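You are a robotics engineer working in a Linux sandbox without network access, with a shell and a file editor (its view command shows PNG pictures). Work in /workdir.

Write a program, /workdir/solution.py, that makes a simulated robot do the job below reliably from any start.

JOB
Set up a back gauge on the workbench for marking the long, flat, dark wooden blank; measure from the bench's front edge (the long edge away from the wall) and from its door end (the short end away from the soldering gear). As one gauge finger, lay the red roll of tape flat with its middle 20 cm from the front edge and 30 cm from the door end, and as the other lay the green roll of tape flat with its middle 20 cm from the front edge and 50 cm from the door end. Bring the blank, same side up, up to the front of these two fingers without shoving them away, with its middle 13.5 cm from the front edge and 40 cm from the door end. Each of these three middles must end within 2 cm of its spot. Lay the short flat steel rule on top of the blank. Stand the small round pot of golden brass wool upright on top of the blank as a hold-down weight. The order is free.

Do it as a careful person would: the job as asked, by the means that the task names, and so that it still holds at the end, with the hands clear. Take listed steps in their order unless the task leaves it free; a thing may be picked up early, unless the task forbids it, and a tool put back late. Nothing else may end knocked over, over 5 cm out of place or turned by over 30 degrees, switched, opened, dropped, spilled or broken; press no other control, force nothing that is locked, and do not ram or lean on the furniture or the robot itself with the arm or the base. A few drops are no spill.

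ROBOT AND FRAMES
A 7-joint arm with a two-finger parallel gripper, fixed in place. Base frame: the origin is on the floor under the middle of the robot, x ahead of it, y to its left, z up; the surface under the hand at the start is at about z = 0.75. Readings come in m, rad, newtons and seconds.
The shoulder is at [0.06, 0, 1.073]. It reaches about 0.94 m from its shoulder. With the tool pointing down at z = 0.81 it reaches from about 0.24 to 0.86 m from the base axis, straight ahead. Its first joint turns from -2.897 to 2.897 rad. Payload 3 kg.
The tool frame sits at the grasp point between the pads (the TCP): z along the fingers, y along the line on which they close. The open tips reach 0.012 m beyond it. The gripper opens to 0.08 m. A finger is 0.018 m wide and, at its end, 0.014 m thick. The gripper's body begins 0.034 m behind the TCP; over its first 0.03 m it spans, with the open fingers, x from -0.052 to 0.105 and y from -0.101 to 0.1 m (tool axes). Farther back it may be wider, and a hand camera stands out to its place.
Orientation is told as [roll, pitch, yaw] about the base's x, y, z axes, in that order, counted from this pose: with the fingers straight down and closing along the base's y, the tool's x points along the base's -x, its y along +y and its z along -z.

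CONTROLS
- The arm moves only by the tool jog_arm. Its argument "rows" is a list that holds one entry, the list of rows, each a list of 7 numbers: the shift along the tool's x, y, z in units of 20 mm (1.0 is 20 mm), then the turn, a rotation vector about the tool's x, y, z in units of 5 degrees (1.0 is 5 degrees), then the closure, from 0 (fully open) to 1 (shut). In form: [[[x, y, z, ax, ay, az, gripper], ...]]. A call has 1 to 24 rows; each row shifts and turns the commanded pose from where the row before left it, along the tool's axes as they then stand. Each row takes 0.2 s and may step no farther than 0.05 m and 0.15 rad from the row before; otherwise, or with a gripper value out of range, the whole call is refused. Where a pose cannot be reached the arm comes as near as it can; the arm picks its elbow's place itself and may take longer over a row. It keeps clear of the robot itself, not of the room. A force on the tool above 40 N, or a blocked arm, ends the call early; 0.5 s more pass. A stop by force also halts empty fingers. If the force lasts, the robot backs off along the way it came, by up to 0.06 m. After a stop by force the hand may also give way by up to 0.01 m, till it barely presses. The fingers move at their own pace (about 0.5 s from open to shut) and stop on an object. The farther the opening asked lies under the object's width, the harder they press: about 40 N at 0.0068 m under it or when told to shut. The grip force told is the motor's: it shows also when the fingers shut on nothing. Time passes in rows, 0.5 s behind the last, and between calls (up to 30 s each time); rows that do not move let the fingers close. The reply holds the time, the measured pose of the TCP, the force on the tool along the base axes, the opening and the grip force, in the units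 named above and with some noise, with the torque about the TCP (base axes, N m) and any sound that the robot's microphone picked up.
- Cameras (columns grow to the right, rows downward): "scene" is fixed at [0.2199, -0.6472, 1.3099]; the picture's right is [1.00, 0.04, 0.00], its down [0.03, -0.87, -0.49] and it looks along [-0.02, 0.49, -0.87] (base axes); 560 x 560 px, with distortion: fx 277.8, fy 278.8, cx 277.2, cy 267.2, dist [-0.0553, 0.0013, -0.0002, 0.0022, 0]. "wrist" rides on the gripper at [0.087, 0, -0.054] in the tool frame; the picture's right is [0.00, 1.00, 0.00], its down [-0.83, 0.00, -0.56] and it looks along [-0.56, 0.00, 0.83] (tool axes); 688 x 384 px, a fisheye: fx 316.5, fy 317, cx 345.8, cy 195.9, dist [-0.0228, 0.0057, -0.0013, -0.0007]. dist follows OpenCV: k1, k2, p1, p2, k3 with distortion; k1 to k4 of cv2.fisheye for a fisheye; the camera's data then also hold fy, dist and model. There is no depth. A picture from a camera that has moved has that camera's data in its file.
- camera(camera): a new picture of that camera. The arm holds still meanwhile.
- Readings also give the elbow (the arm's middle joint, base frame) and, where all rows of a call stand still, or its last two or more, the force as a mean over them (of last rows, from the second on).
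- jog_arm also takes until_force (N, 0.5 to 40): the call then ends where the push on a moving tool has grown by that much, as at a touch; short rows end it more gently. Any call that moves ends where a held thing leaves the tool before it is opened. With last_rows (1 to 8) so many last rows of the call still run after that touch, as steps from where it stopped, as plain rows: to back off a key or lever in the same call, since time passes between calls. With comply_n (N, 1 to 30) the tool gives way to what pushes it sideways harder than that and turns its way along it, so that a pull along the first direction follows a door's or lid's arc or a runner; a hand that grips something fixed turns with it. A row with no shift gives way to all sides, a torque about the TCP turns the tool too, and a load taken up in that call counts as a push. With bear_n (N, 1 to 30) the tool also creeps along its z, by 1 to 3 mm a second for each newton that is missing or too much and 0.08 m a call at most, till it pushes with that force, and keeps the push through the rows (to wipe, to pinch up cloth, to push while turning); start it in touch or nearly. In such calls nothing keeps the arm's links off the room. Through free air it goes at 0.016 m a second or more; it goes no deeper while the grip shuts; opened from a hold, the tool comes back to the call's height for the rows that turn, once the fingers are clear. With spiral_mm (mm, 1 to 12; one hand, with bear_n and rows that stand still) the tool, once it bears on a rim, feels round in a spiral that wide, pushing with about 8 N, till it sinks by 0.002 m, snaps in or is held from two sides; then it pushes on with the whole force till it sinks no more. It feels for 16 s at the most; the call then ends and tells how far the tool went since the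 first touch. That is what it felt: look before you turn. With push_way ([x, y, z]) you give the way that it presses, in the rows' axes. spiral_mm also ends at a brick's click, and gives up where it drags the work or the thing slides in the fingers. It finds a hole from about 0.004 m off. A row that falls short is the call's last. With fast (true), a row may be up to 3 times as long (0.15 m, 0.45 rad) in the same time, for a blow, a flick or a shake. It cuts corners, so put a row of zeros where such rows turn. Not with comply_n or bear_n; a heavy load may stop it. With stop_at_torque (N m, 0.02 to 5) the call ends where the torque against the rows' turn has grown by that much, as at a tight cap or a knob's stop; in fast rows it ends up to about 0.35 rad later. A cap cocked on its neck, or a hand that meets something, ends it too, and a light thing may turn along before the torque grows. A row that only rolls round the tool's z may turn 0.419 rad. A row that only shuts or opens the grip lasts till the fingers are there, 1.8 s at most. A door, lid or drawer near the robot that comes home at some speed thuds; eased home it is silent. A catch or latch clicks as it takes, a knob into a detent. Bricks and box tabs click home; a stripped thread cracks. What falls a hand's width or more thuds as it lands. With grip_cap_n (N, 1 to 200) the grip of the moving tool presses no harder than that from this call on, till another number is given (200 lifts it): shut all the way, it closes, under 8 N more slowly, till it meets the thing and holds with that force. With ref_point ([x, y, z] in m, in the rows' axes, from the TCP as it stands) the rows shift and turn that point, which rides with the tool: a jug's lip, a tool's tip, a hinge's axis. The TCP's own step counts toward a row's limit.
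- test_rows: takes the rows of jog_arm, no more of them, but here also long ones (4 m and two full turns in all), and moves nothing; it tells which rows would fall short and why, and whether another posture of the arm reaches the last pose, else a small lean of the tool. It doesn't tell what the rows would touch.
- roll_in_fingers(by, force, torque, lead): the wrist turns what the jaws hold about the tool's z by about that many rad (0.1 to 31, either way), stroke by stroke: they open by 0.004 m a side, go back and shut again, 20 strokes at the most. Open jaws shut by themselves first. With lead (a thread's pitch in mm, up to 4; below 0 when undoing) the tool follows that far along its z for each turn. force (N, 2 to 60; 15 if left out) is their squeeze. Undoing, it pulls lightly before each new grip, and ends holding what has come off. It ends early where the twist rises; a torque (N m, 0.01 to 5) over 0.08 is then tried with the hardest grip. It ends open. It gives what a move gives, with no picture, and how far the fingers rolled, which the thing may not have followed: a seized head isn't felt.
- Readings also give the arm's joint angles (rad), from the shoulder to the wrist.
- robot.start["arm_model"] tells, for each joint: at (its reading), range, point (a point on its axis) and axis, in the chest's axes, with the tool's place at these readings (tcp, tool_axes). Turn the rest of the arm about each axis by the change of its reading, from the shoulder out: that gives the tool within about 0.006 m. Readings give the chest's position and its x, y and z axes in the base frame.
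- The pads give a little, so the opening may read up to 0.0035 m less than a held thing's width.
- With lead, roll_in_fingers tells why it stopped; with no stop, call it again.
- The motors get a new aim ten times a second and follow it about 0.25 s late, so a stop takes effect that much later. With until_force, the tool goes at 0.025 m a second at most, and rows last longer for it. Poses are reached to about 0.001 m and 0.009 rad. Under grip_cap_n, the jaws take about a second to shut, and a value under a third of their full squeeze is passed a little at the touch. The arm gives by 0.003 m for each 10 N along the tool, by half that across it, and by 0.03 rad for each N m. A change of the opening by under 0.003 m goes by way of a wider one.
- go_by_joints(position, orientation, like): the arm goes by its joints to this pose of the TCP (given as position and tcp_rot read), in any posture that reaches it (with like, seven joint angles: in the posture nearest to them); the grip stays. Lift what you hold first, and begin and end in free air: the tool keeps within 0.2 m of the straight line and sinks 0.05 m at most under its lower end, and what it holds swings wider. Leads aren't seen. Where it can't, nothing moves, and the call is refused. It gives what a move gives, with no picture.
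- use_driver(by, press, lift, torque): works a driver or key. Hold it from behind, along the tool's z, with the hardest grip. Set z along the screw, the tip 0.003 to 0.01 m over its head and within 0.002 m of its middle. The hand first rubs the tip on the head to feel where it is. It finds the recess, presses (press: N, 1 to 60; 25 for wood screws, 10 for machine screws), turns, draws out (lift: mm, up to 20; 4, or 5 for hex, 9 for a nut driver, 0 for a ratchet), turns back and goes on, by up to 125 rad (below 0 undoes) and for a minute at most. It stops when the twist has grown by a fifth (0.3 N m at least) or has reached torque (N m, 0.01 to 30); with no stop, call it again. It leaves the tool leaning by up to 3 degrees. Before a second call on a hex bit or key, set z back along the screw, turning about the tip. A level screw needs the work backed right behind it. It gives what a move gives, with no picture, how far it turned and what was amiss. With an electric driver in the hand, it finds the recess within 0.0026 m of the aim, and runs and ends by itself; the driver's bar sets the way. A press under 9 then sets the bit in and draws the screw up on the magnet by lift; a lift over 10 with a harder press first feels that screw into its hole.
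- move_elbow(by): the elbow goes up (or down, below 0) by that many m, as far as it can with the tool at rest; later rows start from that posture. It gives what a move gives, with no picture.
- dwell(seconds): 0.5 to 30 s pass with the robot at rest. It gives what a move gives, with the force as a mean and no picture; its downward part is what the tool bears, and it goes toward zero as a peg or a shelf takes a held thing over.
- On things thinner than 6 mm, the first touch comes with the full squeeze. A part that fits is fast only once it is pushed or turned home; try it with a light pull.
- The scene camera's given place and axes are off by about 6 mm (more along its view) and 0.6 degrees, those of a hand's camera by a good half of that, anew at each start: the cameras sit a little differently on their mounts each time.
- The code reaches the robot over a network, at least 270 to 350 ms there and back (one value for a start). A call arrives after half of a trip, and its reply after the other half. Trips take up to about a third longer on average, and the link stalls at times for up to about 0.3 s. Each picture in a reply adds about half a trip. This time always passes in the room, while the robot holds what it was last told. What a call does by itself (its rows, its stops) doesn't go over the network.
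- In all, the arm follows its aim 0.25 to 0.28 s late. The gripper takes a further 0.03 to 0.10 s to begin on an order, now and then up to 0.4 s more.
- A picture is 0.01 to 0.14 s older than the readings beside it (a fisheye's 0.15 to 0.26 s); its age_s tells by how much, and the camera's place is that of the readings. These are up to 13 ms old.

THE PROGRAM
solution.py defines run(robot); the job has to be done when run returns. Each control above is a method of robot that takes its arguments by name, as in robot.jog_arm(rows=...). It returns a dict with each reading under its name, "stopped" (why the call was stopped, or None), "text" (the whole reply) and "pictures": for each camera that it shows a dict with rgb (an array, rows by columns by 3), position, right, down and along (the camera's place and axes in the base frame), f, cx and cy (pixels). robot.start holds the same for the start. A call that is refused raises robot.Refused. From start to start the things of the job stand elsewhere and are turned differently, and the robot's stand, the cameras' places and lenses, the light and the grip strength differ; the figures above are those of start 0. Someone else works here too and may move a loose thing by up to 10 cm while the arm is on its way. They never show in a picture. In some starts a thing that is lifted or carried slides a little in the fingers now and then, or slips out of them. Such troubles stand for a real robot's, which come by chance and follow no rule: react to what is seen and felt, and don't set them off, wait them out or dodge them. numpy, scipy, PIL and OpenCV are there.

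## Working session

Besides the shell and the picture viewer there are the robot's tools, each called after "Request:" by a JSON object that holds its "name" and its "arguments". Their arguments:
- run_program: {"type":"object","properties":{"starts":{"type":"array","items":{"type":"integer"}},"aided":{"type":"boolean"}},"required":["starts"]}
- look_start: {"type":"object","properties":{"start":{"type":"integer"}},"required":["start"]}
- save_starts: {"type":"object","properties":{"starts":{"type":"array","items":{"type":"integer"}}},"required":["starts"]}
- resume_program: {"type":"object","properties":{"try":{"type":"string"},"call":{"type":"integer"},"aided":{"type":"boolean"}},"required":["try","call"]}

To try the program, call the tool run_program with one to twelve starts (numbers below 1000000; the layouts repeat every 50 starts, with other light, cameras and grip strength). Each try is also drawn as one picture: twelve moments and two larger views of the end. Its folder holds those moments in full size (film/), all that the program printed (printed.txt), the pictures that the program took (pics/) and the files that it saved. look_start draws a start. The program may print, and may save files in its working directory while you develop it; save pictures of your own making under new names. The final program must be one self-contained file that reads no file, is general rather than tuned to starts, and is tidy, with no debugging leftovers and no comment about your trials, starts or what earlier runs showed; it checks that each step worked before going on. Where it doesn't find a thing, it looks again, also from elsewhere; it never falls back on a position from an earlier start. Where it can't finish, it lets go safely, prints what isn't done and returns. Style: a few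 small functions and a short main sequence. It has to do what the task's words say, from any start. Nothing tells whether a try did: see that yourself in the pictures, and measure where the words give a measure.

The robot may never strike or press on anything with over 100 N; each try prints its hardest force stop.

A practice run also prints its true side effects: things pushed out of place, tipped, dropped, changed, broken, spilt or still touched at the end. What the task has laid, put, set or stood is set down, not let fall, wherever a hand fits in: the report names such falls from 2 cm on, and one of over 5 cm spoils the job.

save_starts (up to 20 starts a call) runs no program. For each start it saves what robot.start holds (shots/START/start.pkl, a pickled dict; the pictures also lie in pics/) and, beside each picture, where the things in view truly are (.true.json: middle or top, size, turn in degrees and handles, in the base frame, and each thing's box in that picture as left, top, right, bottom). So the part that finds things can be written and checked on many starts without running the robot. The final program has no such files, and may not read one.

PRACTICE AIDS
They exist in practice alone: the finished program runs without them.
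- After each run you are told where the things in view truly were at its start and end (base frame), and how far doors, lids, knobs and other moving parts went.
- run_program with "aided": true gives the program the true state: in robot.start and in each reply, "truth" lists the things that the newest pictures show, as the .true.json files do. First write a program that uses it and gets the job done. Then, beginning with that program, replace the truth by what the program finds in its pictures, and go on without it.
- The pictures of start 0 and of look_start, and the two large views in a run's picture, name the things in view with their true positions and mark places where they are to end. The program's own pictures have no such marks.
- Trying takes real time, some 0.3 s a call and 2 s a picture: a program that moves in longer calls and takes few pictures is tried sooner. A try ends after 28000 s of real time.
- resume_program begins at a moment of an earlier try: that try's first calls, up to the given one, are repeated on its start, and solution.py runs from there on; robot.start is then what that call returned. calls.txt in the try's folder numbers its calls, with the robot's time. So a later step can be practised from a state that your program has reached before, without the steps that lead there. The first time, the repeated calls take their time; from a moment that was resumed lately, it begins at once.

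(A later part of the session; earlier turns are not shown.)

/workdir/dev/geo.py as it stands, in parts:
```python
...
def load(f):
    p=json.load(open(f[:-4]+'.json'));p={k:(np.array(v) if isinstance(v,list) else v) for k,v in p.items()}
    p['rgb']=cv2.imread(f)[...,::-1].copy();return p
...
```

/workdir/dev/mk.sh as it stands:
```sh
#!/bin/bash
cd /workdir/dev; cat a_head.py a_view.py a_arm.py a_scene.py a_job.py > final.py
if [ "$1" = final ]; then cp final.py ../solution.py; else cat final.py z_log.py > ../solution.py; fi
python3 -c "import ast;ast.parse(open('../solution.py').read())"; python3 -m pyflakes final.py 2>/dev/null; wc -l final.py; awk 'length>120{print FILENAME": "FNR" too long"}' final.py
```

View /workdir/runs/048_start1003/film.png

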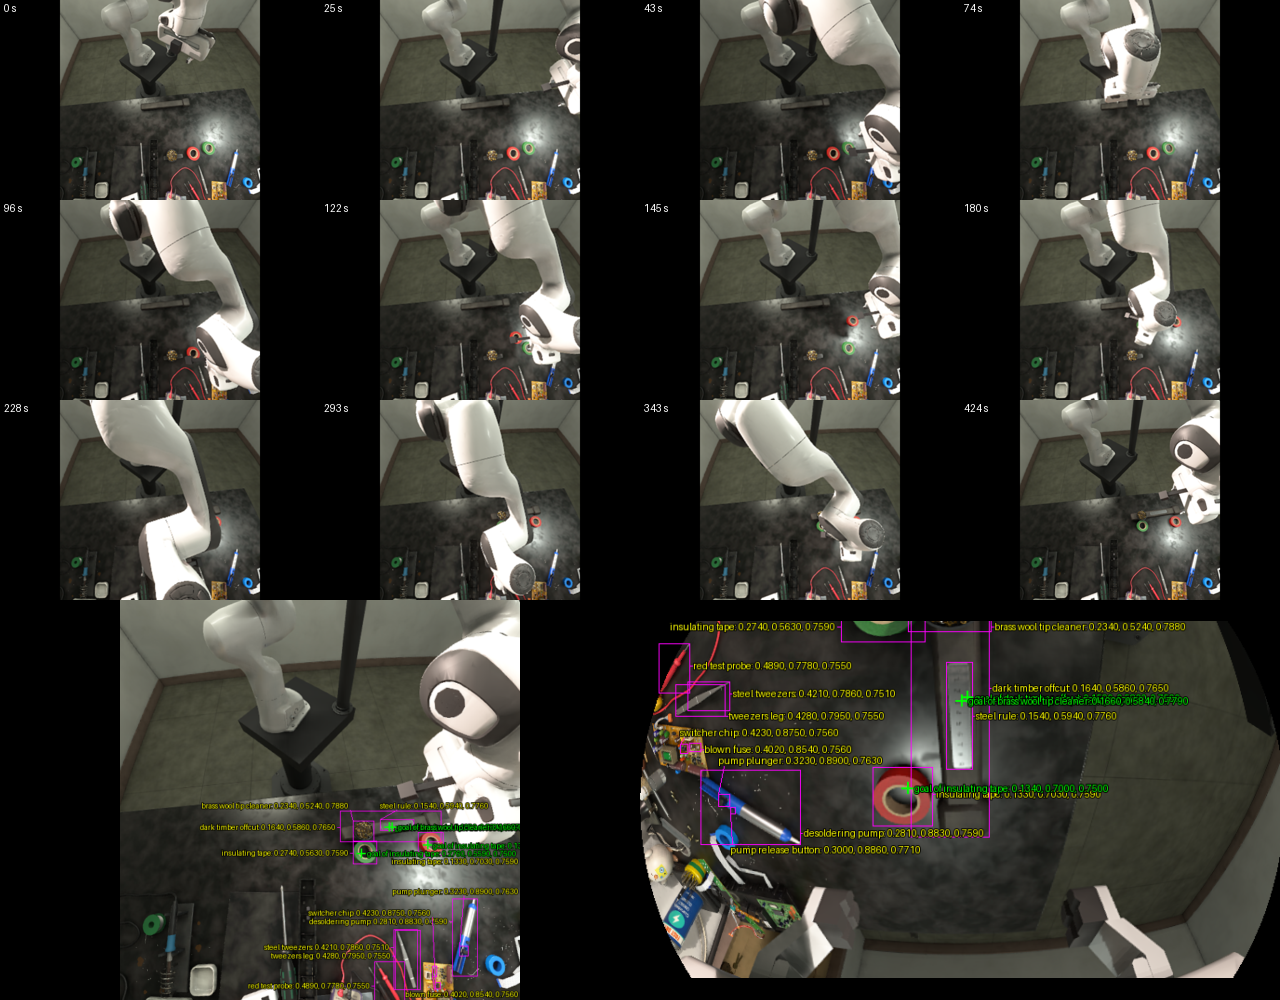

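```bash
cd /workdir; cat runs/048_start1003/pics/036_wrist.json | head -50; grep -v -E "go_by_joints$|camera$|jog_arm$" runs/048_start1003/calls.txt | head; cat dev/mt.py
python3 - <<E
import json,glob,numpy as np
B={1003:(0.24,0.495,-45),1008:(0.205,0.46,-45),1019:(0.24,0.424,-45),1036:(0.205,0.53,-45),1047:(0.205,0.46,-45),1014:(0.205,0.46,-45)}
for s,(x,y,a) in B.items():
    a=np.radians(a);u=np.array([np.cos(a),np.sin(a)]);v=np.array([-u[1],u[0]]);o=np.array([x,y])-.52*u-.13*v
    out=[]
    for f in sorted(glob.glob(f'runs/048_start{s}/pics/*_wrist.json')):
        j=json.load(open(f));p=np.array(j['position']);al=np.array(j['along'])
        h=np.array(al[:2])/np.linalg.norm(al[:2]);t=p[:2]+0.087*h
        out.append('%s:(%.2f,%.2f,h%.2f)'%(f.split('/')[-1][:3],(t-o)@u,(t-o)@v,p[2]-.75-.054))
    print(s,' '.join(out[14:]));print()
E
```

```text
{"position": [0.2722, 0.7207, 0.9219], "right": [0.391, 0.9204, -0.0006], "down": [0.7592, -0.3222, 0.5655], "along": [0.5203, -0.2216, -0.8248], "f": 316.5, "cx": 345.8, "cy": 195.9, "fy": 317.0, "dist": [-0.0228, 0.0057, -0.0013, -0.0007], "model": "fisheye", "age_s": 0.182}import sys,cv2,numpy as np
out,cols=sys.argv[1],int(sys.argv[2]);sc=float(sys.argv[3])
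ims=[cv2.imread(f) for f in sys.argv[4:]]
h=max(i.shape[0] for i in ims);w=max(i.shape[1] for i in ims)
ims=[cv2.copyMakeBorder(i,0,h-i.shape[0],0,w-i.shape[1],0) for i in ims]
for i,f in zip(ims,sys.argv[4:]): cv2.putText(i,f.split('/')[-1][:12],(5,20),0,0.6,(0,255,255),2)
while len(ims)%cols: ims.append(ims[0]*0)
m=np.vstack([np.hstack(ims[k:k+cols]) for k in range(0,len(ims),cols)])
cv2.imwrite(out,cv2.resize(m,None,fx=sc,fy=sc,interpolation=cv2.INTER_AREA))
1003 036:(0.46,0.34,h0.12) 038:(0.38,0.33,h0.22) 041:(0.46,0.34,h0.22) 043:(0.38,0.33,h0.12) 046:(0.15,0.12,h0.22) 048:(0.60,0.20,h0.22) 051:(0.57,0.10,h0.17) 053:(0.60,0.20,h0.22) 057:(0.61,0.34,h0.12) 060:(0.36,0.32,h0.12) 062:(0.43,0.34,h0.12) 066:(0.43,0.34,h0.07) 082:(0.40,0.25,h0.12) 084:(0.40,0.27,h0.12) 088:(0.40,0.27,h0.08) 103:(0.27,0.20,h0.12) 105:(0.28,0.20,h0.12) 109:(0.28,0.20,h0.07) 124:(0.27,0.20,h0.12) 127:(0.36,0.32,h0.07) 143:(0.47,0.20,h0.12) 146:(0.58,0.09,h0.07) 163:(0.40,0.17,h0.17) 167:(0.61,0.34,h0.07) 183:(0.40,0.17,h0.17) 185:(0.46,0.14,h0.14) 187:(0.60,0.20,h0.22) 190:(0.58,0.35,h0.12) 193:(0.58,0.35,h0.07) 212:(0.40,0.17,h0.17) 214:(0.54,0.34,h0.12) 216:(0.55,0.34,h0.12) 219:(0.55,0.34,h0.07) 235:(0.40,0.17,h0.17) 237:(0.38,0.18,h0.12) 239:(0.40,0.26,h0.12) 243:(0.40,0.26,h0.07) 261:(0.40,0.17,h0.17) 263:(0.38,0.14,h0.14) 266:(0.27,0.20,h0.12) 268:(0.46,0.20,h0.12) 270:(0.40,0.17,h0.17) 272:(0.47,0.14,h0.14) 274:(0.38,0.14,h0.14)

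1008 036:(0.47,0.31,h0.12) 038:(0.38,0.33,h0.22) 041:(0.47,0.31,h0.22) 043:(0.38,0.33,h0.12) 046:(0.15,0.12,h0.22) 048:(0.60,0.20,h0.22) 051:(0.60,0.13,h0.17) 053:(0.60,0.20,h0.22) 057:(0.62,0.34,h0.12) 060:(0.35,0.33,h0.12) 062:(0.44,0.31,h0.12) 066:(0.44,0.31,h0.08) 069:(0.41,0.27,h0.12) 073:(0.40,0.26,h0.08) 089:(0.27,0.20,h0.12) 093:(0.35,0.33,h0.07) 108:(0.47,0.20,h0.12) 112:(0.61,0.13,h0.07) 130:(0.40,0.17,h0.17) 133:(0.62,0.35,h0.07) 151:(0.40,0.17,h0.17) 153:(0.46,0.14,h0.14) 155:(0.60,0.20,h0.22) 158:(0.59,0.29,h0.12) 162:(0.59,0.29,h0.07) 173:(0.40,0.17,h0.17) 176:(0.50,0.34,h0.12) 179:(0.50,0.34,h0.07) 198:(0.40,0.17,h0.17) 200:(0.37,0.14,h0.14) 203:(0.27,0.20,h0.12) 205:(0.47,0.20,h0.12) 207:(0.40,0.17,h0.17) 209:(0.47,0.14,h0.14) 211:(0.38,0.14,h0.14)

1019 036:(0.46,0.35,h0.12) 038:(0.38,0.33,h0.22) 041:(0.46,0.35,h0.22) 043:(0.38,0.33,h0.12) 046:(0.15,0.12,h0.22) 048:(0.60,0.20,h0.22) 051:(0.84,0.20,h0.22) 054:(0.78,0.13,h0.17) 056:(0.59,0.20,h0.22) 060:(0.66,0.32,h0.12) 063:(0.35,0.33,h0.12) 065:(0.43,0.35,h0.12) 068:(0.43,0.35,h0.07) 086:(0.26,0.20,h0.12) 090:(0.35,0.33,h0.08) 105:(0.46,0.20,h0.12) 109:(0.79,0.13,h0.07) 127:(0.39,0.17,h0.17) 130:(0.66,0.32,h0.07) 148:(0.40,0.17,h0.17) 150:(0.46,0.14,h0.14) 152:(0.60,0.20,h0.22) 155:(0.58,0.35,h0.12) 158:(0.58,0.35,h0.07) 174:(0.40,0.17,h0.17) 176:(0.53,0.33,h0.12) 178:(0.54,0.33,h0.12) 181:(0.54,0.33,h0.07) 197:(0.40,0.17,h0.17) 200:(0.40,0.24,h0.12) 202:(0.41,0.25,h0.12) 205:(0.41,0.25,h0.07) 224:(0.40,0.17,h0.17) 226:(0.37,0.14,h0.14) 228:(0.26,0.20,h0.12) 230:(0.46,0.20,h0.12) 233:(0.40,0.17,h0.17) 235:(0.47,0.14,h0.14) 237:(0.37,0.14,h0.14)

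1036 035:(0.48,0.31,h0.12) 037:(0.40,0.31,h0.22) 040:(0.48,0.31,h0.22) 042:(0.40,0.31,h0.12) 045:(0.18,0.12,h0.22) 047:(0.60,0.20,h0.22) 050:(0.85,0.20,h0.22) 052:(0.97,0.16,h0.17) 055:(0.60,0.20,h0.22) 058:(0.63,0.35,h0.12) 061:(0.38,0.30,h0.12) 063:(0.45,0.31,h0.12) 067:(0.44,0.31,h0.07) 083:(0.27,0.20,h0.12) 087:(0.37,0.30,h0.07) 102:(0.47,0.20,h0.12) 106:(0.98,0.16,h0.07) 125:(0.40,0.17,h0.17) 129:(0.63,0.35,h0.07) 146:(0.40,0.16,h0.17) 149:(0.46,0.14,h0.14) 151:(0.60,0.20,h0.22) 153:(0.56,0.38,h0.12) 157:(0.56,0.38,h0.07) 170:(0.40,0.16,h0.17) 172:(0.50,0.34,h0.12) 176:(0.52,0.35,h0.07) 196:(0.40,0.16,h0.17) 198:(0.38,0.14,h0.14) 200:(0.26,0.20,h0.12) 202:(0.47,0.20,h0.12) 205:(0.40,0.16,h0.17) 207:(0.46,0.14,h0.14) 209:(0.37,0.14,h0.14)

1047 036:(0.48,0.33,h0.12) 038:(0.39,0.32,h0.22) 041:(0.48,0.33,h0.22) 043:(0.40,0.32,h0.12) 046:(0.15,0.12,h0.22) 048:(0.60,0.20,h0.22) 051:(0.85,0.20,h0.22) 054:(0.88,0.15,h0.17) 056:(0.60,0.20,h0.22) 059:(0.60,0.36,h0.12) 062:(0.36,0.32,h0.12) 064:(0.45,0.33,h0.12) 068:(0.45,0.33,h0.07) 084:(0.27,0.20,h0.12) 087:(0.36,0.32,h0.07) 103:(0.47,0.20,h0.12) 107:(0.88,0.15,h0.07) 126:(0.40,0.17,h0.17) 130:(0.60,0.37,h0.07) 146:(0.40,0.17,h0.17) 148:(0.46,0.14,h0.14) 150:(0.60,0.20,h0.22) 153:(0.44,0.39,h0.12) 156:(0.44,0.39,h0.07) 168:(0.40,0.17,h0.17) 170:(0.44,0.34,h0.12) 173:(0.44,0.36,h0.12) 176:(0.44,0.37,h0.07) 187:(0.40,0.17,h0.17) 189:(0.44,0.34,h0.12) 193:(0.44,0.35,h0.07) 211:(0.40,0.17,h0.17) 214:(0.38,0.14,h0.14) 216:(0.27,0.20,h0.12) 218:(0.47,0.20,h0.12) 220:(0.40,0.17,h0.17) 222:(0.47,0.14,h0.14) 225:(0.38,0.14,h0.14)

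1014 036:(0.46,0.32,h0.12) 038:(0.38,0.33,h0.22) 041:(0.46,0.32,h0.22) 043:(0.38,0.33,h0.12) 046:(0.15,0.12,h0.22) 048:(0.60,0.20,h0.22) 051:(0.85,0.20,h0.22) 054:(0.89,0.13,h0.17) 056:(0.60,0.20,h0.22) 059:(0.62,0.37,h0.12) 062:(0.35,0.33,h0.12) 064:(0.43,0.32,h0.12) 068:(0.43,0.32,h0.07) 084:(0.27,0.20,h0.12) 087:(0.35,0.33,h0.07) 103:(0.47,0.20,h0.12) 106:(0.89,0.13,h0.07) 126:(0.40,0.17,h0.17) 129:(0.61,0.38,h0.07) 145:(0.40,0.17,h0.17) 148:(0.46,0.14,h0.14) 150:(0.60,0.20,h0.22) 153:(0.58,0.35,h0.12) 156:(0.58,0.35,h0.08) 177:(0.40,0.16,h0.17) 180:(0.37,0.14,h0.14) 182:(0.27,0.20,h0.12) 184:(0.47,0.20,h0.12) 186:(0.40,0.16,h0.17) 189:(0.46,0.14,h0.14) 191:(0.37,0.13,h0.14)
```

```bash
cd /workdir; p=runs/048_start1003/pics; python3 dev/mt.py dev/m.png 3 0.62 $(for k in 066 082 088 103 109 124 193 214 219 235 237 243; do echo $p/${k}_wrist.png; done)
python3 dev/mt.py dev/m2.png 3 0.62 $(for k in 162 176 179; do echo runs/048_start1008/pics/${k}_wrist.png; done) $(for k in 158 181 205; do echo runs/048_start1019/pics/${k}_wrist.png; done) $(for k in 157 172 176; do echo runs/048_start1036/pics/${k}_wrist.png; done) $(for k in 156 176 193; do echo runs/048_start1047/pics/${k}_wrist.png; done); cat runs/048_start1008/calls.txt | sed -n 1,176p | awk '{printf "%s:%s:%s ", $1,$2,substr($4,1,1)}'
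```

```text
1:7.0:g 2:7.4:c 3:9.5:g 4:9.9:c 5:12.1:g 6:12.5:c 7:17.6:g 8:18.2:c 9:21.2:g 10:21.6:c 11:24.0:g 12:24.4:c 13:26.8:g 14:27.2:c 15:29.8:g 16:30.1:c 17:32.5:g 18:33.0:c 19:35.2:g 20:35.6:c 21:38.6:g 22:38.9:c 23:42.2:g 24:42.6:c 25:45.7:g 26:46.0:c 27:50.8:g 28:51.3:c 29:54.7:g 30:55.1:c 31:58.4:g 32:58.8:c 33:62.2:g 34:62.5:c 35:68.1:g 36:68.5:c 37:72.1:g 38:72.4:c 39:77.5:g 40:77.8:c 41:82.4:g 42:82.8:c 43:88.2:g 44:88.7:c 45:93.7:g 46:94.1:c 47:96.1:g 48:96.4:c 49:97.8:g 50:99.1:j 51:99.5:c 52:101.3:j 53:102.6:g 54:102.9:c 55:104.3:g 56:105.6:j 57:106.0:c 58:107.5:j 59:109.4:j 60:113.2:j 61:115.0:j 62:116.3:j 63:119.4:j 64:120.5:j 65:123.2:j 66:124.3:j 67:125.7:j 68:127.8:j 69:129.2:g 70:129.6:c 71:131.6:g 72:132.8:j 73:133.2:c 74:135.2:j 75:136.3:j 76:139.2:j 77:141.0:j 78:142.3:j 79:145.3:j 80:146.4:j 81:148.9:j 82:149.9:j 83:151.3:j 84:153.4:j 85:155.1:g 86:155.5:c 87:158.7:g 88:160.0:j 89:160.4:c 90:163.2:j 91:166.7:j 92:167.8:j 93:170.7:j 94:172.4:j 95:173.8:j 96:177.2:j 97:179.1:j 98:181.5:j 99:182.7:j 100:184.0:j 101:186.1:j 102:187.5:j 103:190.5:g 104:190.9:c 105:195.1:g 106:196.4:j 107:196.8:c 108:198.9:j 109:200.7:j 110:203.4:j 111:205.3:j 112:206.4:j 113:207.7:j 114:212.2:j 115:217.3:j 116:219.8:j 117:220.9:j 118:222.2:j 119:223.9:j 120:225.3:j 121:228.0:g 122:228.4:c 123:233.2:g 124:233.6:c 125:235.6:g 126:236.0:c 127:245.4:g 128:245.7:c 129:248.9:g 130:250.2:j 131:250.6:c 132:254.1:j 133:255.3:j 134:256.6:j 135:261.1:j 136:262.2:j 137:267.5:j 138:269.5:j 139:271.1:j 140:274.0:g 141:274.3:c 142:279.4:g 143:279.8:c 144:282.5:g 145:283.8:j 146:284.2:c 147:287.4:j 148:290.7:j 149:292.4:j 150:296.7:j 151:297.8:j 152:300.3:j 153:301.4:j 154:302.8:j 155:308.0:j 156:309.1:j 157:311.6:j 158:312.7:j 159:314.0:j 160:315.9:j 161:317.3:j 162:320.6:g 163:321.0:c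 164:325.5:g 165:325.9:c 166:330.6:g 167:331.0:c 168:333.4:g 169:333.9:c 170:337.6:g 171:338.0:c 172:342.7:g 173:343.1:c 174:344.8:g 175:345.2:c 176:349.5:j 
```

View /workdir/dev/m.png

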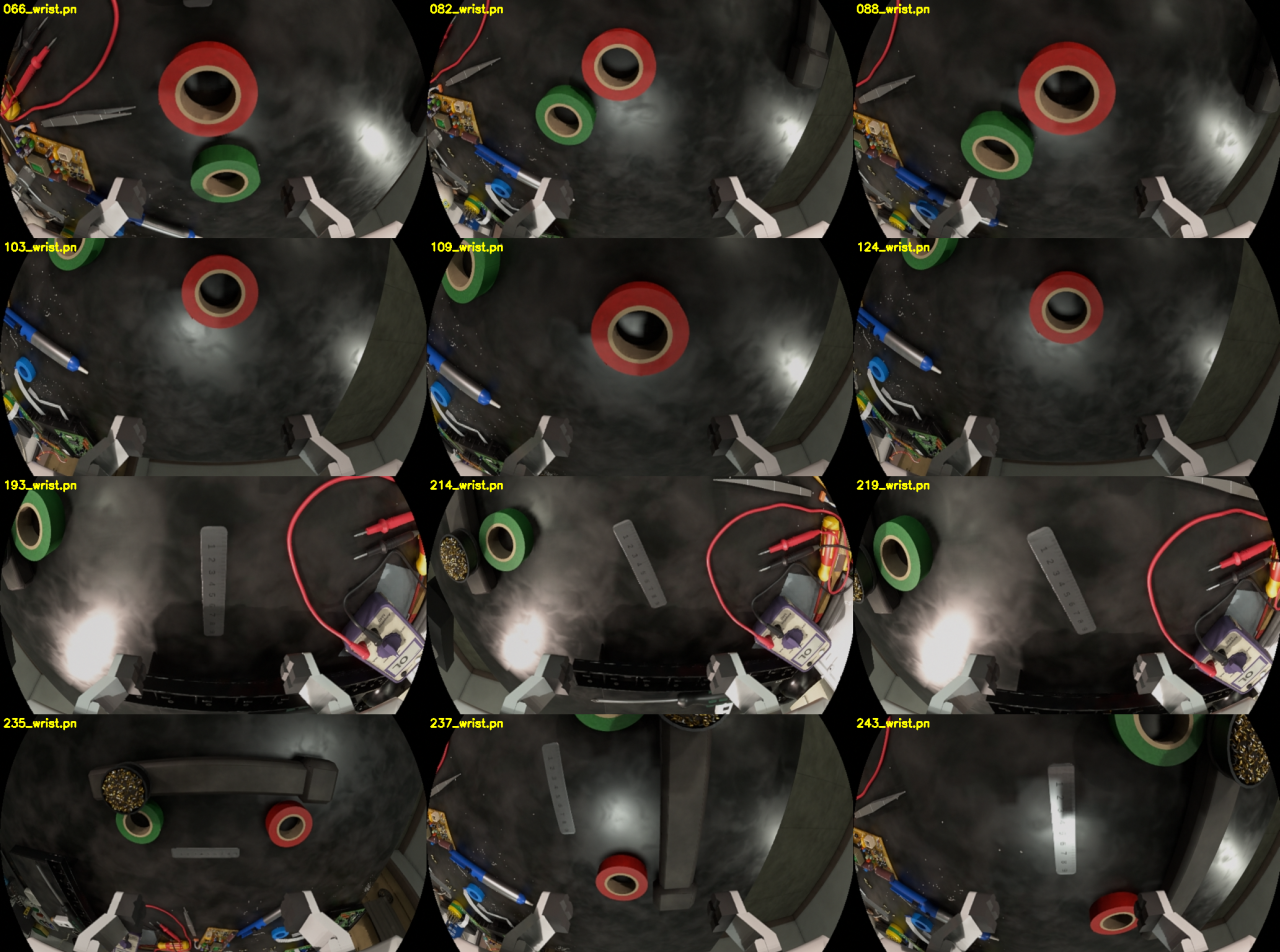

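View /workdir/dev/m2.png

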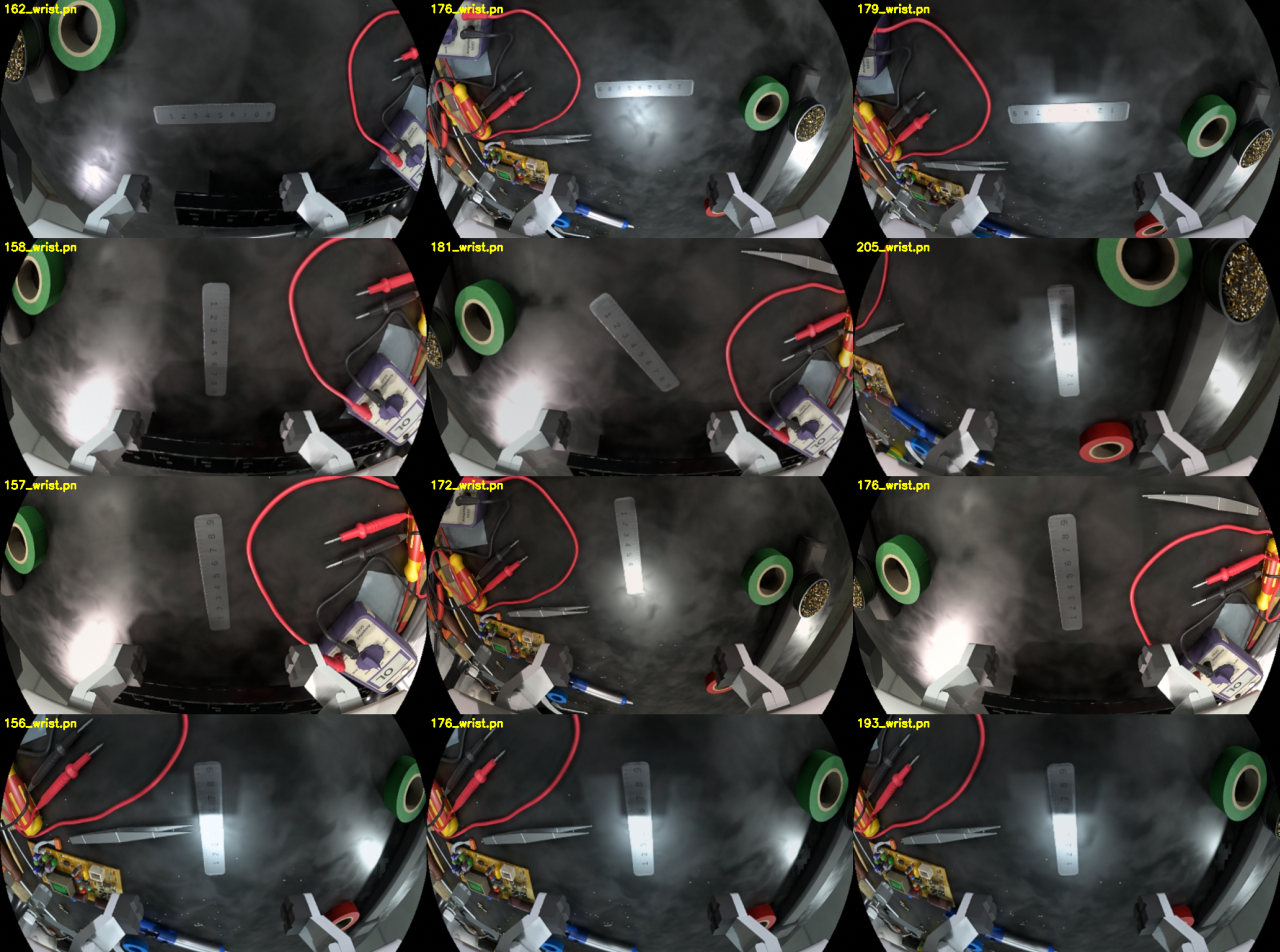

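```bash
cd /workdir; cp solution.py dev/v048_solution.py; mkdir -p keep; cp -r runs/048_start* keep/; cat dev/z_log.py; dev/mk.sh
```

```text
# ---- development logging (never in the final file)
import json as _json, time as _time, pickle as _pickle
_NAMES={RED:'insulating tape',GREEN:'insulating tape',BLANK:'dark timber offcut',POT:'brass wool tip cleaner',RULE:'steel rule'}
_L=dict(T=[],B=None,log=[],n=0,f=None)
def _log(*a):
    open('log.txt','a').write(' '.join(map(str,a))+'\n')
def _uv(sc,xy): return '(%.3f %.3f)'%sc.bench.local(np.array(xy))
_run=run
def run(robot):
    T=robot.start.get('truth')
    if T:
        b=[t for t in T if t['name']=='workbench front'][0];p=Pose(np.array(b['top'][:2]),np.radians(b['yaw']));_L['B']=p.moved(-0.52,-0.13)
    cam=robot.camera
    def camera(**k):
        r=cam(**k);_L['T']=r.get('truth') or [];_L['n']+=1;_L['log'].append(_L['T']);_json.dump(_L['log'],open('truth.json','w'));return r
    robot.camera=camera;t0=_time.process_time()
    _run(robot);sc=_L['sc']
    print('end t=%.0f pics=%d cpu=%.0f'%(sc.arm.state['time'],_L['n'],_time.process_time()-t0),_L.get('notes',''))
def _note(s): _L['notes']=_L.get('notes','')+' '+s
_init=Scene.__init__
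def _i(self,*a): _init(self,*a);_L['sc']=self
Scene.__init__=_i
_survey=Scene.survey
def _s(self):
    _survey(self);B=_L['B']
    _pickle.dump(dict(mount=self.mount,bench=tuple(self.bench)),open('state.pkl','wb'))
    if B: 
        e=[np.round(1000*np.array(B.moved(*t.spot).local(self.bench.at(*t.spot))),1).tolist() for t in TAPES];_log('bench error',e);_note('bench%s'%e[0])
Scene.survey=_s
_fm=fit_mount
def fit_mount(s):
    m,e=_fm(s);_log('mount',len(s),np.round(m*1000,1),'scatter %.2f'%e);return m,e
_fc=Scene.fit_corner
def _c(self,*a):
    c,p=_fc(self,*a);B=_L['B'];_log('corner %.2f'%c,B and '(%.3f %.3f) %.1f'%(*B.local(p.xy),np.degrees(wrap(p.angle-B.angle))));return c,p
Scene.fit_corner=_c
_match=match;_S=[]
def match(*a):
    r=_match(*a);_S.append('%.2f'%r[0]);return r
_search=Scene.search
def _se(self,view,thing):
    _S.clear();r=_search(self,view,thing);o='';p=r[1] if r[0]>FAINT else None
    if not p and thing not in BARS: return r
    c=[t for t in _L['T'] if t['name']==_NAMES[thing]]
    if p and c and view is self.views[-1]:
        t=min(c,key=lambda t:apart(np.array(t['centre'][:2]),p.xy));e=np.array(Pose(np.array(t['centre'][:2]),self.bench.angle).local(p.xy))*1000
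        o='err %.1f %.1f'%tuple(e)+(' %.1fdeg'%np.degrees(wrap(p.angle-np.radians(t['yaw']),np.pi if thing is RULE else 2*np.pi)) if thing in BARS else '')+' lev %.3f tilt %s'%(t['foot_top_z'][0]-BENCH_Z,t['tilt'])
    _log('  see',self.views.index(view),thing.name,'/'.join(_S),p and _uv(self,p.xy)+' %.0f %.3f'%(np.degrees(wrap(p.angle-self.bench.angle)),p.level),o);return r
Scene.search=_se
_cl=Scene.close_look
def _k(self,thing,h,*a):
    r=_cl(self,thing,h,*a);_log(' close',len(self.views)-1,thing.name,round(h,3),r,'t=%.0f'%self.arm.state['time'])
    if not r and h==LOW: _note('moved:'+thing.name[:3])
    return r
Scene.close_look=_k
_pu=pick_up
def pick_up(arm,thing,grip):
    r=_pu(arm,thing,grip);sc=_L['sc'];_log('PICK',thing.name,r,_uv(sc,arm.xy),'hd %.0f h %.4f gap %.4f'%(np.degrees(wrap(grip.angle-sc.bench.angle)),arm.height,arm.state['finger_gap']),'t=%.0f'%arm.state['time'])
    _note(thing.name[:3]+('' if r else ':NOPICK'));return r
_ca=carry
def carry(sc,thing,pick,place,goal):
    r=_ca(sc,thing,pick,place,goal);arm=sc.arm;_log('CARRY',thing.name,r,_uv(sc,arm.xy),'goal',_uv(sc,goal.xy),'hd %.0f h %.4f gap %.4f'%(np.degrees(wrap(place.angle-sc.bench.angle)),arm.height,arm.state['finger_gap']),arm.state['stopped'],'t=%.0f'%arm.state['time'])
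    if not r: _note('LOST' if not arm.holds(thing) else 'STOPPED')
    return r
_vp=via_point
def via_point(sc,*a):
    r=_vp(sc,*a);_log(' via',_uv(sc,r));return r
_dr=drag_rule
def drag_rule(sc,g):
    _dr(sc,g);_log('DRAG',_uv(sc,g.xy),_uv(sc,sc.arm.xy));_note('drag')
_rv=review
def review(sc,done,thing,l):
    _rv(sc,done,thing,l);_log('REVIEW',thing.name,'%.4f'%miss(sc,thing),thing in done)
_st=Arm.settle
def _t(self):
    r=_st(self)
    if not r:
        k=[k for k in self.state if k.startswith('out of')];_log('   short',str(self.state['stopped'])[:70],k,'h %.4f'%self.height)
        if k: _note('REACH')
    return r
Arm.settle=_t
_be=best_edge
def best_edge(views,lines,*a):
    r=_be(views,lines,*a);B=_L['B']
    if len(lines)>100:
        alt=_be(views,[l for l in lines if abs(wrap(l.angle-r[1].angle))>0.35],*a)[0]
        _log('front %.2f alt %.2f'%(r[0],alt),B and '%.3f %.1f'%(B.local(r[1].xy)[1],np.degrees(wrap(r[1].angle-B.angle))));_note('front%.2f/%.2f'%(r[0],alt))
    return r

_ff=Scene.fit_front
def _f2(self,l):
    r=_ff(self,l);_log('fine %.2f'%r[0]);_note('f%.2f'%r[0]);return r
Scene.fit_front=_f2
890 final.py
```

Request:
{"name": "run_program", "arguments": {"starts": [1008,1003], "aided": false}}

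```text
start 1008: the program ran to its end; ended at 403 s after 201 calls; force stops 0; side effects: none; picture: runs/049_start1008/film.png
truly, at the start (base frame, m): insulating tape middle [0.301, 0.623, 0.759], turned -88.0 degrees; workbench front top [0.205, 0.46, 0.75], turned -45.0 degrees; insulating tape middle [0.247, 0.7, 0.759], turned -45.0 degrees; dark timber offcut middle [0.248, 0.383, 0.765], turned -45.0 degrees; steel rule middle [0.361, 0.532, 0.751], turned 45.0 degrees; brass wool tip cleaner middle [0.409, 0.562, 0.764], turned 51.0 degrees
truly, at the end (base frame, m): insulating tape middle [0.097, 0.668, 0.759], turned -88.0 degrees; workbench front top [0.205, 0.46, 0.75], turned -45.0 degrees; insulating tape middle [0.24, 0.526, 0.759], turned -46.0 degrees; dark timber offcut middle [0.128, 0.553, 0.765], turned -43.0 degrees; steel rule middle [0.116, 0.561, 0.776], turned 137.0 degrees; brass wool tip cleaner middle [0.194, 0.488, 0.788], turned 70.0 degrees; desoldering pump middle [0.246, 0.848, 0.759], turned 10.0 degrees; pump release button middle [0.265, 0.851, 0.771], slid to -0.0 (shut 0.0, open 0.002); pump plunger middle [0.287, 0.855, 0.763], slid to 0.034 (shut 0.0, open 0.036); tweezers leg middle [0.392, 0.759, 0.755], turned to -0.0 degrees (shut 0.0, open 4.0); steel tweezers middle [0.385, 0.751, 0.751], turned -128.0 degrees; blown fuse middle [0.367, 0.819, 0.756], turned 31.0 degrees; switcher chip middle [0.388, 0.84, 0.756], turned 31.0 degrees; red test probe middle [0.454, 0.743, 0.755], turned -110.0 degrees
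truly, parts that move: tweezers leg turns from 0 (shut) to 4 (open) degrees: -0 at the start, -0 to -0 on the way, -0 at the end; pump plunger slides from 0 (shut) to 36 (open) mm: 34 at the start, 34 to 34 on the way, 34 at the end; pump release button slides from 0 (shut) to 2 (open) mm: -0 at the start, -0 to -0 on the way, -0 at the end; meter dial turns from 0 (shut) to 180 (open) degrees: 90 at the start, 90 to 90 on the way, 90 at the end; narrow ribbon cable turns from -12 (shut) to 80 (open) degrees: 2 at the start, 2 to 2 on the way, 2 at the end; wide ribbon cable turns from -12 (shut) to 80 (open) degrees: -0 at the start, -0 to -0 on the way, -0 at the end; volume shaft turns from 0 (shut) to 270 (open) degrees: 0 at the start, 0 to 0 on the way, 0 at the end
end t=403 pics=53 cpu=43  front0.67/0.15 f0.56 f0.54 f0.53 f0.52 f0.39 moved:red red gre bla pot drag rul LOST rul

start 1003: the program ran to its end; ended at 396 s after 217 calls; force stops 0; side effects: none; picture: runs/049_start1003/film.png
truly, at the start (base frame, m): insulating tape middle [0.354, 0.684, 0.759], turned 143.0 degrees; workbench front top [0.24, 0.495, 0.75], turned -45.0 degrees; insulating tape middle [0.283, 0.735, 0.759], turned -45.0 degrees; dark timber offcut middle [0.235, 0.411, 0.765], turned -45.0 degrees; steel rule middle [0.431, 0.615, 0.751], turned -45.0 degrees; brass wool tip cleaner middle [0.429, 0.602, 0.764], turned -68.0 degrees
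truly, at the end (base frame, m): insulating tape middle [0.132, 0.704, 0.759], turned 137.0 degrees; workbench front top [0.24, 0.495, 0.75], turned -45.0 degrees; insulating tape middle [0.275, 0.565, 0.759], turned -47.0 degrees; dark timber offcut middle [0.166, 0.586, 0.765], turned -43.0 degrees; steel rule middle [0.155, 0.595, 0.776], turned 137.0 degrees; brass wool tip cleaner middle [0.236, 0.524, 0.788], turned -51.0 degrees; desoldering pump middle [0.281, 0.883, 0.759], turned 10.0 degrees; pump release button middle [0.3, 0.886, 0.771], slid to -0.0 (shut 0.0, open 0.002); pump plunger middle [0.323, 0.89, 0.763], slid to 0.034 (shut 0.0, open 0.036); tweezers leg middle [0.428, 0.795, 0.755], turned to -0.0 degrees (shut 0.0, open 4.0); steel tweezers middle [0.421, 0.786, 0.751], turned -128.0 degrees; blown fuse middle [0.402, 0.854, 0.756], turned 31.0 degrees; switcher chip middle [0.423, 0.875, 0.756], turned 31.0 degrees; red test probe middle [0.489, 0.778, 0.755], turned -110.0 degrees
truly, parts that move: tweezers leg turns from 0 (shut) to 4 (open) degrees: -0 at the start, -0 to -0 on the way, -0 at the end; pump plunger slides from 0 (shut) to 36 (open) mm: 34 at the start, 34 to 34 on the way, 34 at the end; pump release button slides from 0 (shut) to 2 (open) mm: -0 at the start, -0 to -0 on the way, -0 at the end; meter dial turns from 0 (shut) to 180 (open) degrees: 90 at the start, 90 to 90 on the way, 90 at the end; narrow ribbon cable turns from -12 (shut) to 80 (open) degrees: 2 at the start, 2 to 2 on the way, 2 at the end
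end t=396 pics=53 cpu=41  front0.62/0.14 f0.52 f0.49 f0.48 f0.47 f0.36 red LOST red gre bla STOPPED bla pot rul LOST rul
```

```bash
cd /workdir; cat runs/*/log.txt keep/*/log.txt 2>/dev/null | grep "short" | sed 's/row [0-9]*/row N/; s/h [0-9.]*$//' | sort | uniq -c | sort -rn | head; grep -l -E "short.*(40|above|over|blocked)[^.]*\[" runs/*/log.txt keep/*/log.txt | head -30; python3 - <<E
for r in ['048_start1008','049_start1008']:
    L=[l.split() for l in open(f'runs/{r}/calls.txt')]
    t=0;o=[]
    for l in L:
        d=float(l[1])-t;t=float(l[1])
        o.append(('\n%s '%l[0] if l[3][0]=='g' else '')+'%s%.1f'%(l[3][0],d))
    print(r,' '.join(o[48:]))
E
```

```text
    722    short stopped in row N: the force on the tool changed by as much as was aske [] 
    327    short stopped in row N: the force on the tool changed by as much as was ask [] 
     55    short stopped in row N: the held thing left the tool; the commanded pose is  [] 
     37    short stopped in row N: the held thing left the tool; the commanded pose is [] 
     10    short stopped in row N: the force on the tool passed its limit at 40 N (the  [] 
      5    short None ['out of reach, approached as far as the arm can'] 
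      4    short stopped in row N: the force on the tool passed its limit at 40 N (the [] 
runs/040_start111/log.txt
runs/041_start114/log.txt
runs/042_start121/log.txt
runs/043_start128/log.txt
runs/045_start131/log.txt
keep/040_start111/log.txt
keep/041_start114/log.txt
keep/042_start121/log.txt
keep/043_start128/log.txt
keep/045_start131/log.txt
048_start1008 
49 g1.4 j1.3 c0.4 j1.8 
53 g1.3 c0.3 
55 g1.4 j1.3 c0.4 j1.5 j1.9 j3.8 j1.8 j1.3 j3.1 j1.1 j2.7 j1.1 j1.4 j2.1 
69 g1.4 c0.4 
71 g2.0 j1.2 c0.4 j2.0 j1.1 j2.9 j1.8 j1.3 j3.0 j1.1 j2.5 j1.0 j1.4 j2.1 
85 g1.7 c0.4 
87 g3.2 j1.3 c0.4 j2.8 j3.5 j1.1 j2.9 j1.7 j1.4 j3.4 j1.9 j2.4 j1.2 j1.3 j2.1 j1.4 
103 g3.0 c0.4 
105 g4.2 j1.3 c0.4 j2.1 j1.8 j2.7 j1.9 j1.1 j1.3 j4.5 j5.1 j2.5 j1.1 j1.3 j1.7 j1.4 
121 g2.7 c0.4 
123 g4.8 c0.4 
125 g2.0 c0.4 
127 g9.4 c0.3 
129 g3.2 j1.3 c0.4 j3.5 j1.2 j1.3 j4.5 j1.1 j5.3 j2.0 j1.6 
140 g2.9 c0.3 
142 g5.1 c0.4 
144 g2.7 j1.3 c0.4 j3.2 j3.3 j1.7 j4.3 j1.1 j2.5 j1.1 j1.4 j5.2 j1.1 j2.5 j1.1 j1.3 j1.9 j1.4 
162 g3.3 c0.4 
164 g4.5 c0.4 
166 g4.7 c0.4 
168 g2.4 c0.5 
170 g3.7 c0.4 
172 g4.7 c0.4 
174 g1.7 c0.4 j4.3
049_start1008 
49 g1.5 j1.3 c0.4 j1.8 
53 g1.9 c0.4 
55 g2.2 j1.3 c0.3 j1.7 j1.1 j2.9 j1.8 j1.7 j2.7 j1.1 j2.7 j1.0 j1.4 j2.1 
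69 g1.4 c0.4 
71 g1.9 j1.3 c0.4 j2.0 j1.3 j3.0 j1.8 j1.3 j3.0 j1.0 j2.5 j1.1 j1.3 j2.0 
85 g1.8 c0.4 
87 g3.3 j1.3 c0.4 j2.6 j3.5 j1.1 j2.9 j1.7 j1.4 j3.5 j2.1 j2.5 j1.2 j1.3 j2.1 j1.3 
103 g3.0 c0.4 
105 g4.1 j1.3 c0.4 j2.1 j1.8 j2.7 j1.9 j1.2 j1.3 j4.5 j5.0 j2.0 j1.0 j1.5 j1.7 j1.0 
121 g2.8 c0.4 
123 g4.7 c0.4 
125 g1.9 c0.4 
127 g8.7 c0.4 
129 g2.8 j1.3 c0.4 j3.2 j1.3 j1.2 j4.6 j1.1 j5.3 j2.1 j1.4 
140 g2.9 c0.3 
142 g4.9 c0.4 
144 g6.7 c0.5 
146 g2.6 j1.4 c0.3 j3.1 j3.5 j1.3 j4.4 j1.1 j2.3 j1.1 j1.4 j4.2 j4.8 j1.1 j1.5 j2.2 j1.4 
163 g3.0 c0.4 
165 g4.9 c0.4 
167 g3.9 c0.3 
169 g4.0 j1.3 c0.4 j4.0 j1.3 j1.3 j4.6 j1.1 j2.3 j1.1 j1.8 j2.6 j1.1 j2.6 j1.1 j1.3 j2.0 j1.2 
187 g3.4 c0.4 
189 g4.7 c0.4 
191 g5.0 c0.3 
193 g2.2 c0.4 
195 g3.6 c0.4 
197 g4.9 c0.3 
199 g1.9 c0.4 j4.6
```

```bash
cd /workdir; for f in $(grep -l "passed its limit" runs/*/log.txt); do echo "== $f"; grep -B3 -A3 "passed its limit" $f | cut -c1-220; done
```

```text
== runs/040_start111/log.txt
 close 79 pot 0.075 True t=617
PICK pot True (0.367 0.136) hd 167 h 0.0458 gap 0.0551 t=625
 via (0.388 0.208)
   short stopped in row 2: the force on the tool passed its limit at 40 N (the  [] h 0.0583
CARRY pot False (0.367 0.136) goal (0.410 0.280) hd 167 h 0.0583 gap 0.0501 stopped in row 2: the force on the tool passed its limit at 40 N (the readings are from after the stop); the commanded pose is now the measured 
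   short stopped in row 2: the force on the tool changed by as much as was aske [] h 0.0640
  see 80 red tape 0.84/0.14 (0.299 0.199) 0 0.000 err 0.0 -0.4 lev 0.000 tilt 0
  see 80 green tape 0.77/0.14 (0.511 0.216) 0 0.000 err 0.2 -0.3 lev 0.000 tilt 0
== runs/041_start114/log.txt
 close 81 rule 0.075 True t=572
   short stopped in row 17: the force on the tool changed by as much as was ask [] h 0.0146
 via (0.390 0.340)
   short stopped in row 19: the force on the tool passed its limit at 40 N (the [] h 0.0134
   short stopped in row 18: the force on the tool passed its limit at 40 N (the [] h 0.0133
DRAG (0.270 0.300) (0.355 0.266)
  see 82 red tape 0.84/0.14/0.00 (0.299 0.201) 0 0.000 err 0.6 -0.0 lev 0.000 tilt 0
  see 82 green tape 0.76/0.00/0.00 (0.508 0.277) 0 0.000 err -0.1 -1.6 lev 0.000 tilt 0
== runs/042_start121/log.txt
 close 96 pot 0.075 True t=575
PICK pot True (0.462 0.095) hd -180 h 0.0200 gap 0.0552 t=584
 via (0.490 0.100)
   short stopped in row 5: the force on the tool passed its limit at 40 N (the  [] h 0.0384
CARRY pot False (0.505 0.101) goal (0.630 0.100) hd -180 h 0.0384 gap 0.0552 stopped in row 5: the force on the tool passed its limit at 40 N (the readings are from after the stop); the commanded pose is now the measured
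   short stopped in row 2: the force on the tool changed by as much as was aske [] h 0.0384
  see 97 red tape 0.79 (0.290 0.260) 0 0.000 
  see 97 green tape 0.73/0.00/0.00 (0.496 0.201) 0 0.000 
== runs/043_start128/log.txt
 close 40 pot 0.075 True t=283
PICK pot True (0.497 0.138) hd 137 h 0.0443 gap 0.0554 t=291
 via (0.503 0.099)
   short stopped in row 2: the force on the tool passed its limit at 40 N (the  [] h 0.0578
CARRY pot False (0.496 0.137) goal (0.510 0.060) hd 137 h 0.0578 gap 0.0490 stopped in row 2: the force on the tool passed its limit at 40 N (the readings are from after the stop); the commanded pose is now the measured 
   short stopped in row 2: the force on the tool passed its limit at 40 N (the  [] h 0.0604
  see 41 red tape 0.84/0.14 (0.303 0.200) 0 0.000 err -0.0 -0.2 lev 0.000 tilt 0
  see 41 green tape 0.64/0.12 (0.500 0.203) 0 0.000 err 0.9 3.5 lev 0.000 tilt 0
  see 41 pot 0.11/-0.00/0.70 (0.487 0.143) 2 0.025 err -0.8 -4.2 lev 0.025 tilt 0
== runs/045_start131/log.txt
 via (0.410 0.260)
CARRY rule True (0.387 0.137) goal (0.387 0.138) hd -178 h 0.0496 gap 0.0169 None t=271
   short stopped in row 8: the force on the tool changed by as much as was aske [] h 0.0382
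   short stopped in row 1: the force on the tool passed its limit at 40 N (the  [] h 0.0383
  see 37 red tape 0.85/0.14 (0.301 0.200) 0 0.000 
  see 37 green tape 0.72/0.11 (0.498 0.202) 0 0.000 
  see 37 pot 0.13/-0.00/0.72 (0.493 0.137) 2 0.025 
```

```bash
cd /workdir; cat > solution.py <<E
def run(robot):
    s = robot.start
    print(s["time"], s["stopped"], s["position"], s["wrist_force"], s["finger_gap"])
E
python3 - <<E
for r in ['048_start1003']:
    L=[l.split() for l in open(f'runs/{r}/calls.txt')]
    t=0;o=[]
    for l in L:
        d=float(l[1])-t;t=float(l[1])
        o.append(('\n%s '%l[0] if l[3][0]=='g' else '')+'%s%.1f'%(l[3][0],d))
    print(r,' '.join(o[46:]))
E
```

```text
048_start1003 
47 g2.2 c0.3 
49 g1.3 j1.9 c0.3 j2.9 j1.0 j2.8 j1.7 j1.2 j2.4 j1.3 j1.0 j1.6 j1.8 j1.4 
63 g2.4 c0.2 
65 g1.4 c0.3 
67 g1.3 j1.2 c0.3 j1.5 j1.0 j2.8 j1.7 j1.6 j2.6 j1.5 j1.0 j1.2 j1.8 j1.2 
81 g1.3 c0.3 
83 g1.4 c0.2 
85 g1.3 j1.2 c0.3 j1.5 j1.0 j2.8 j1.7 j1.2 j1.2 j1.0 j2.7 j1.0 j1.2 j2.0 
99 g1.3 c0.2 
101 g1.8 j1.2 c0.3 j2.1 j1.0 j2.8 j1.7 j1.2 j2.8 j1.0 j2.8 j1.0 j1.2 j2.0 
115 g1.6 c0.3 
117 g3.2 j1.2 c0.3 j2.6 j3.4 j1.0 j3.0 j1.4 j1.3 j3.2 j2.0 j2.5 j1.0 j1.2 j2.0 j1.2 
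133 g2.9 c0.3 
135 g4.2 j1.3 c0.3 j2.1 j1.7 j2.6 j1.7 j1.5 j4.4 j5.2 j2.3 j1.0 j1.2 j1.6 j1.2 
150 g2.7 c0.3 
152 g4.7 c0.3 
154 g2.4 c0.3 
156 g10.0 c0.3 
158 g2.0 j1.2 c0.3 j2.2 j1.1 j1.2 j4.3 j1.0 j2.4 j1.2 j1.2 j1.5 j2.0 j4.0 j1.0 j1.2 j2.0 j1.4 
176 g2.3 c0.2 
178 g4.2 c0.3 
180 g2.2 c0.3 
182 g2.5 j1.2 c0.3 j2.5 j1.6 j1.2 j4.6 j1.0 j2.6 j1.0 j1.5 j5.5 j2.4 j1.6 j1.4 
197 g2.7 c0.3 
199 g4.5 c0.3 
201 g4.0 c0.3 
203 g3.5 j1.2 c0.3 j4.0 j1.2 j1.3 j4.7 j1.0 j2.2 j1.0 j1.5 j2.4 j1.0 j2.3 j1.0 j1.2 j1.8 j1.7 
221 g3.2 c0.3 
223 g4.3 c0.3 
225 g4.2 c0.3 
227 g2.1 c0.3 
229 g3.5 c0.3 
231 g4.7 c0.3 
233 g1.6 c0.3 j3.9
```

Request:
{"name": "resume_program", "arguments": {"try": "048_start1008", "call": 116}}

```text
start 1008: the program ran to its end; ended at 220 s after 0 calls; force stops 0; side effects: brass wool is still touched; picture: runs/050_start1008/film.png
truly, at the start (base frame, m): insulating tape middle [0.301, 0.623, 0.759], turned -88.0 degrees; workbench front top [0.205, 0.46, 0.75], turned -45.0 degrees; insulating tape middle [0.247, 0.7, 0.759], turned -45.0 degrees; dark timber offcut middle [0.248, 0.383, 0.765], turned -45.0 degrees; steel rule middle [0.361, 0.532, 0.751], turned 45.0 degrees; brass wool tip cleaner middle [0.409, 0.562, 0.764], turned 51.0 degrees
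truly, at the end (base frame, m): workbench front top [0.205, 0.46, 0.75], turned -45.0 degrees; insulating tape middle [0.24, 0.526, 0.759], turned -50.0 degrees; dark timber offcut middle [0.128, 0.553, 0.765], turned -43.0 degrees; steel rule middle [0.362, 0.533, 0.751], turned 46.0 degrees; brass wool tip cleaner middle [0.194, 0.488, 0.788], turned 68.0 degrees; tweezers leg middle [0.392, 0.759, 0.755], turned to -0.0 degrees (shut 0.0, open 4.0); steel tweezers middle [0.385, 0.751, 0.751], turned -128.0 degrees; player front panel middle [0.53, 0.562, 0.789], turned 40.0 degrees; desoldering pump middle [0.246, 0.848, 0.759], turned 10.0 degrees; red test probe middle [0.454, 0.743, 0.755], turned -110.0 degrees; large cross screwdriver middle [0.529, 0.495, 0.795], turned -133.0 degrees; black test probe middle [0.472, 0.734, 0.755], turned -110.0 degrees; red test lead middle [0.475, 0.75, 0.763]; meter dial middle [0.553, 0.683, 0.796], turned to 90.0 degrees (shut 0.0, open 180.0); player top cover middle [0.606, 0.507, 0.765], turned -50.0 degrees; black test lead middle [0.515, 0.763, 0.772]
truly, parts that move: tweezers leg turns from 0 (shut) to 4 (open) degrees: -0 at the start, -0 to -0 on the way, -0 at the end; pump plunger slides from 0 (shut) to 36 (open) mm: 34 at the start, 34 to 34 on the way, 34 at the end; meter dial turns from 0 (shut) to 180 (open) degrees: 90 at the start, 90 to 90 on the way, 90 at the end; narrow ribbon cable turns from -12 (shut) to 80 (open) degrees: 2 at the start, 2 to 2 on the way, 2 at the end; wide ribbon cable turns from -12 (shut) to 80 (open) degrees: -0 at the start, -0 to -0 on the way, -0 at the end; volume shaft turns from 0 (shut) to 270 (open) degrees: 0 at the start, 0 to 0 on the way, 0 at the end
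219.8 stopped in row 8: the force on the tool changed by as much as was asked; the commanded pose now lies on the row's line, as far along as the tool got [0.1925, 0.4889, 0.7942] [0.5, 0.4, 0.8] 0.0552
```

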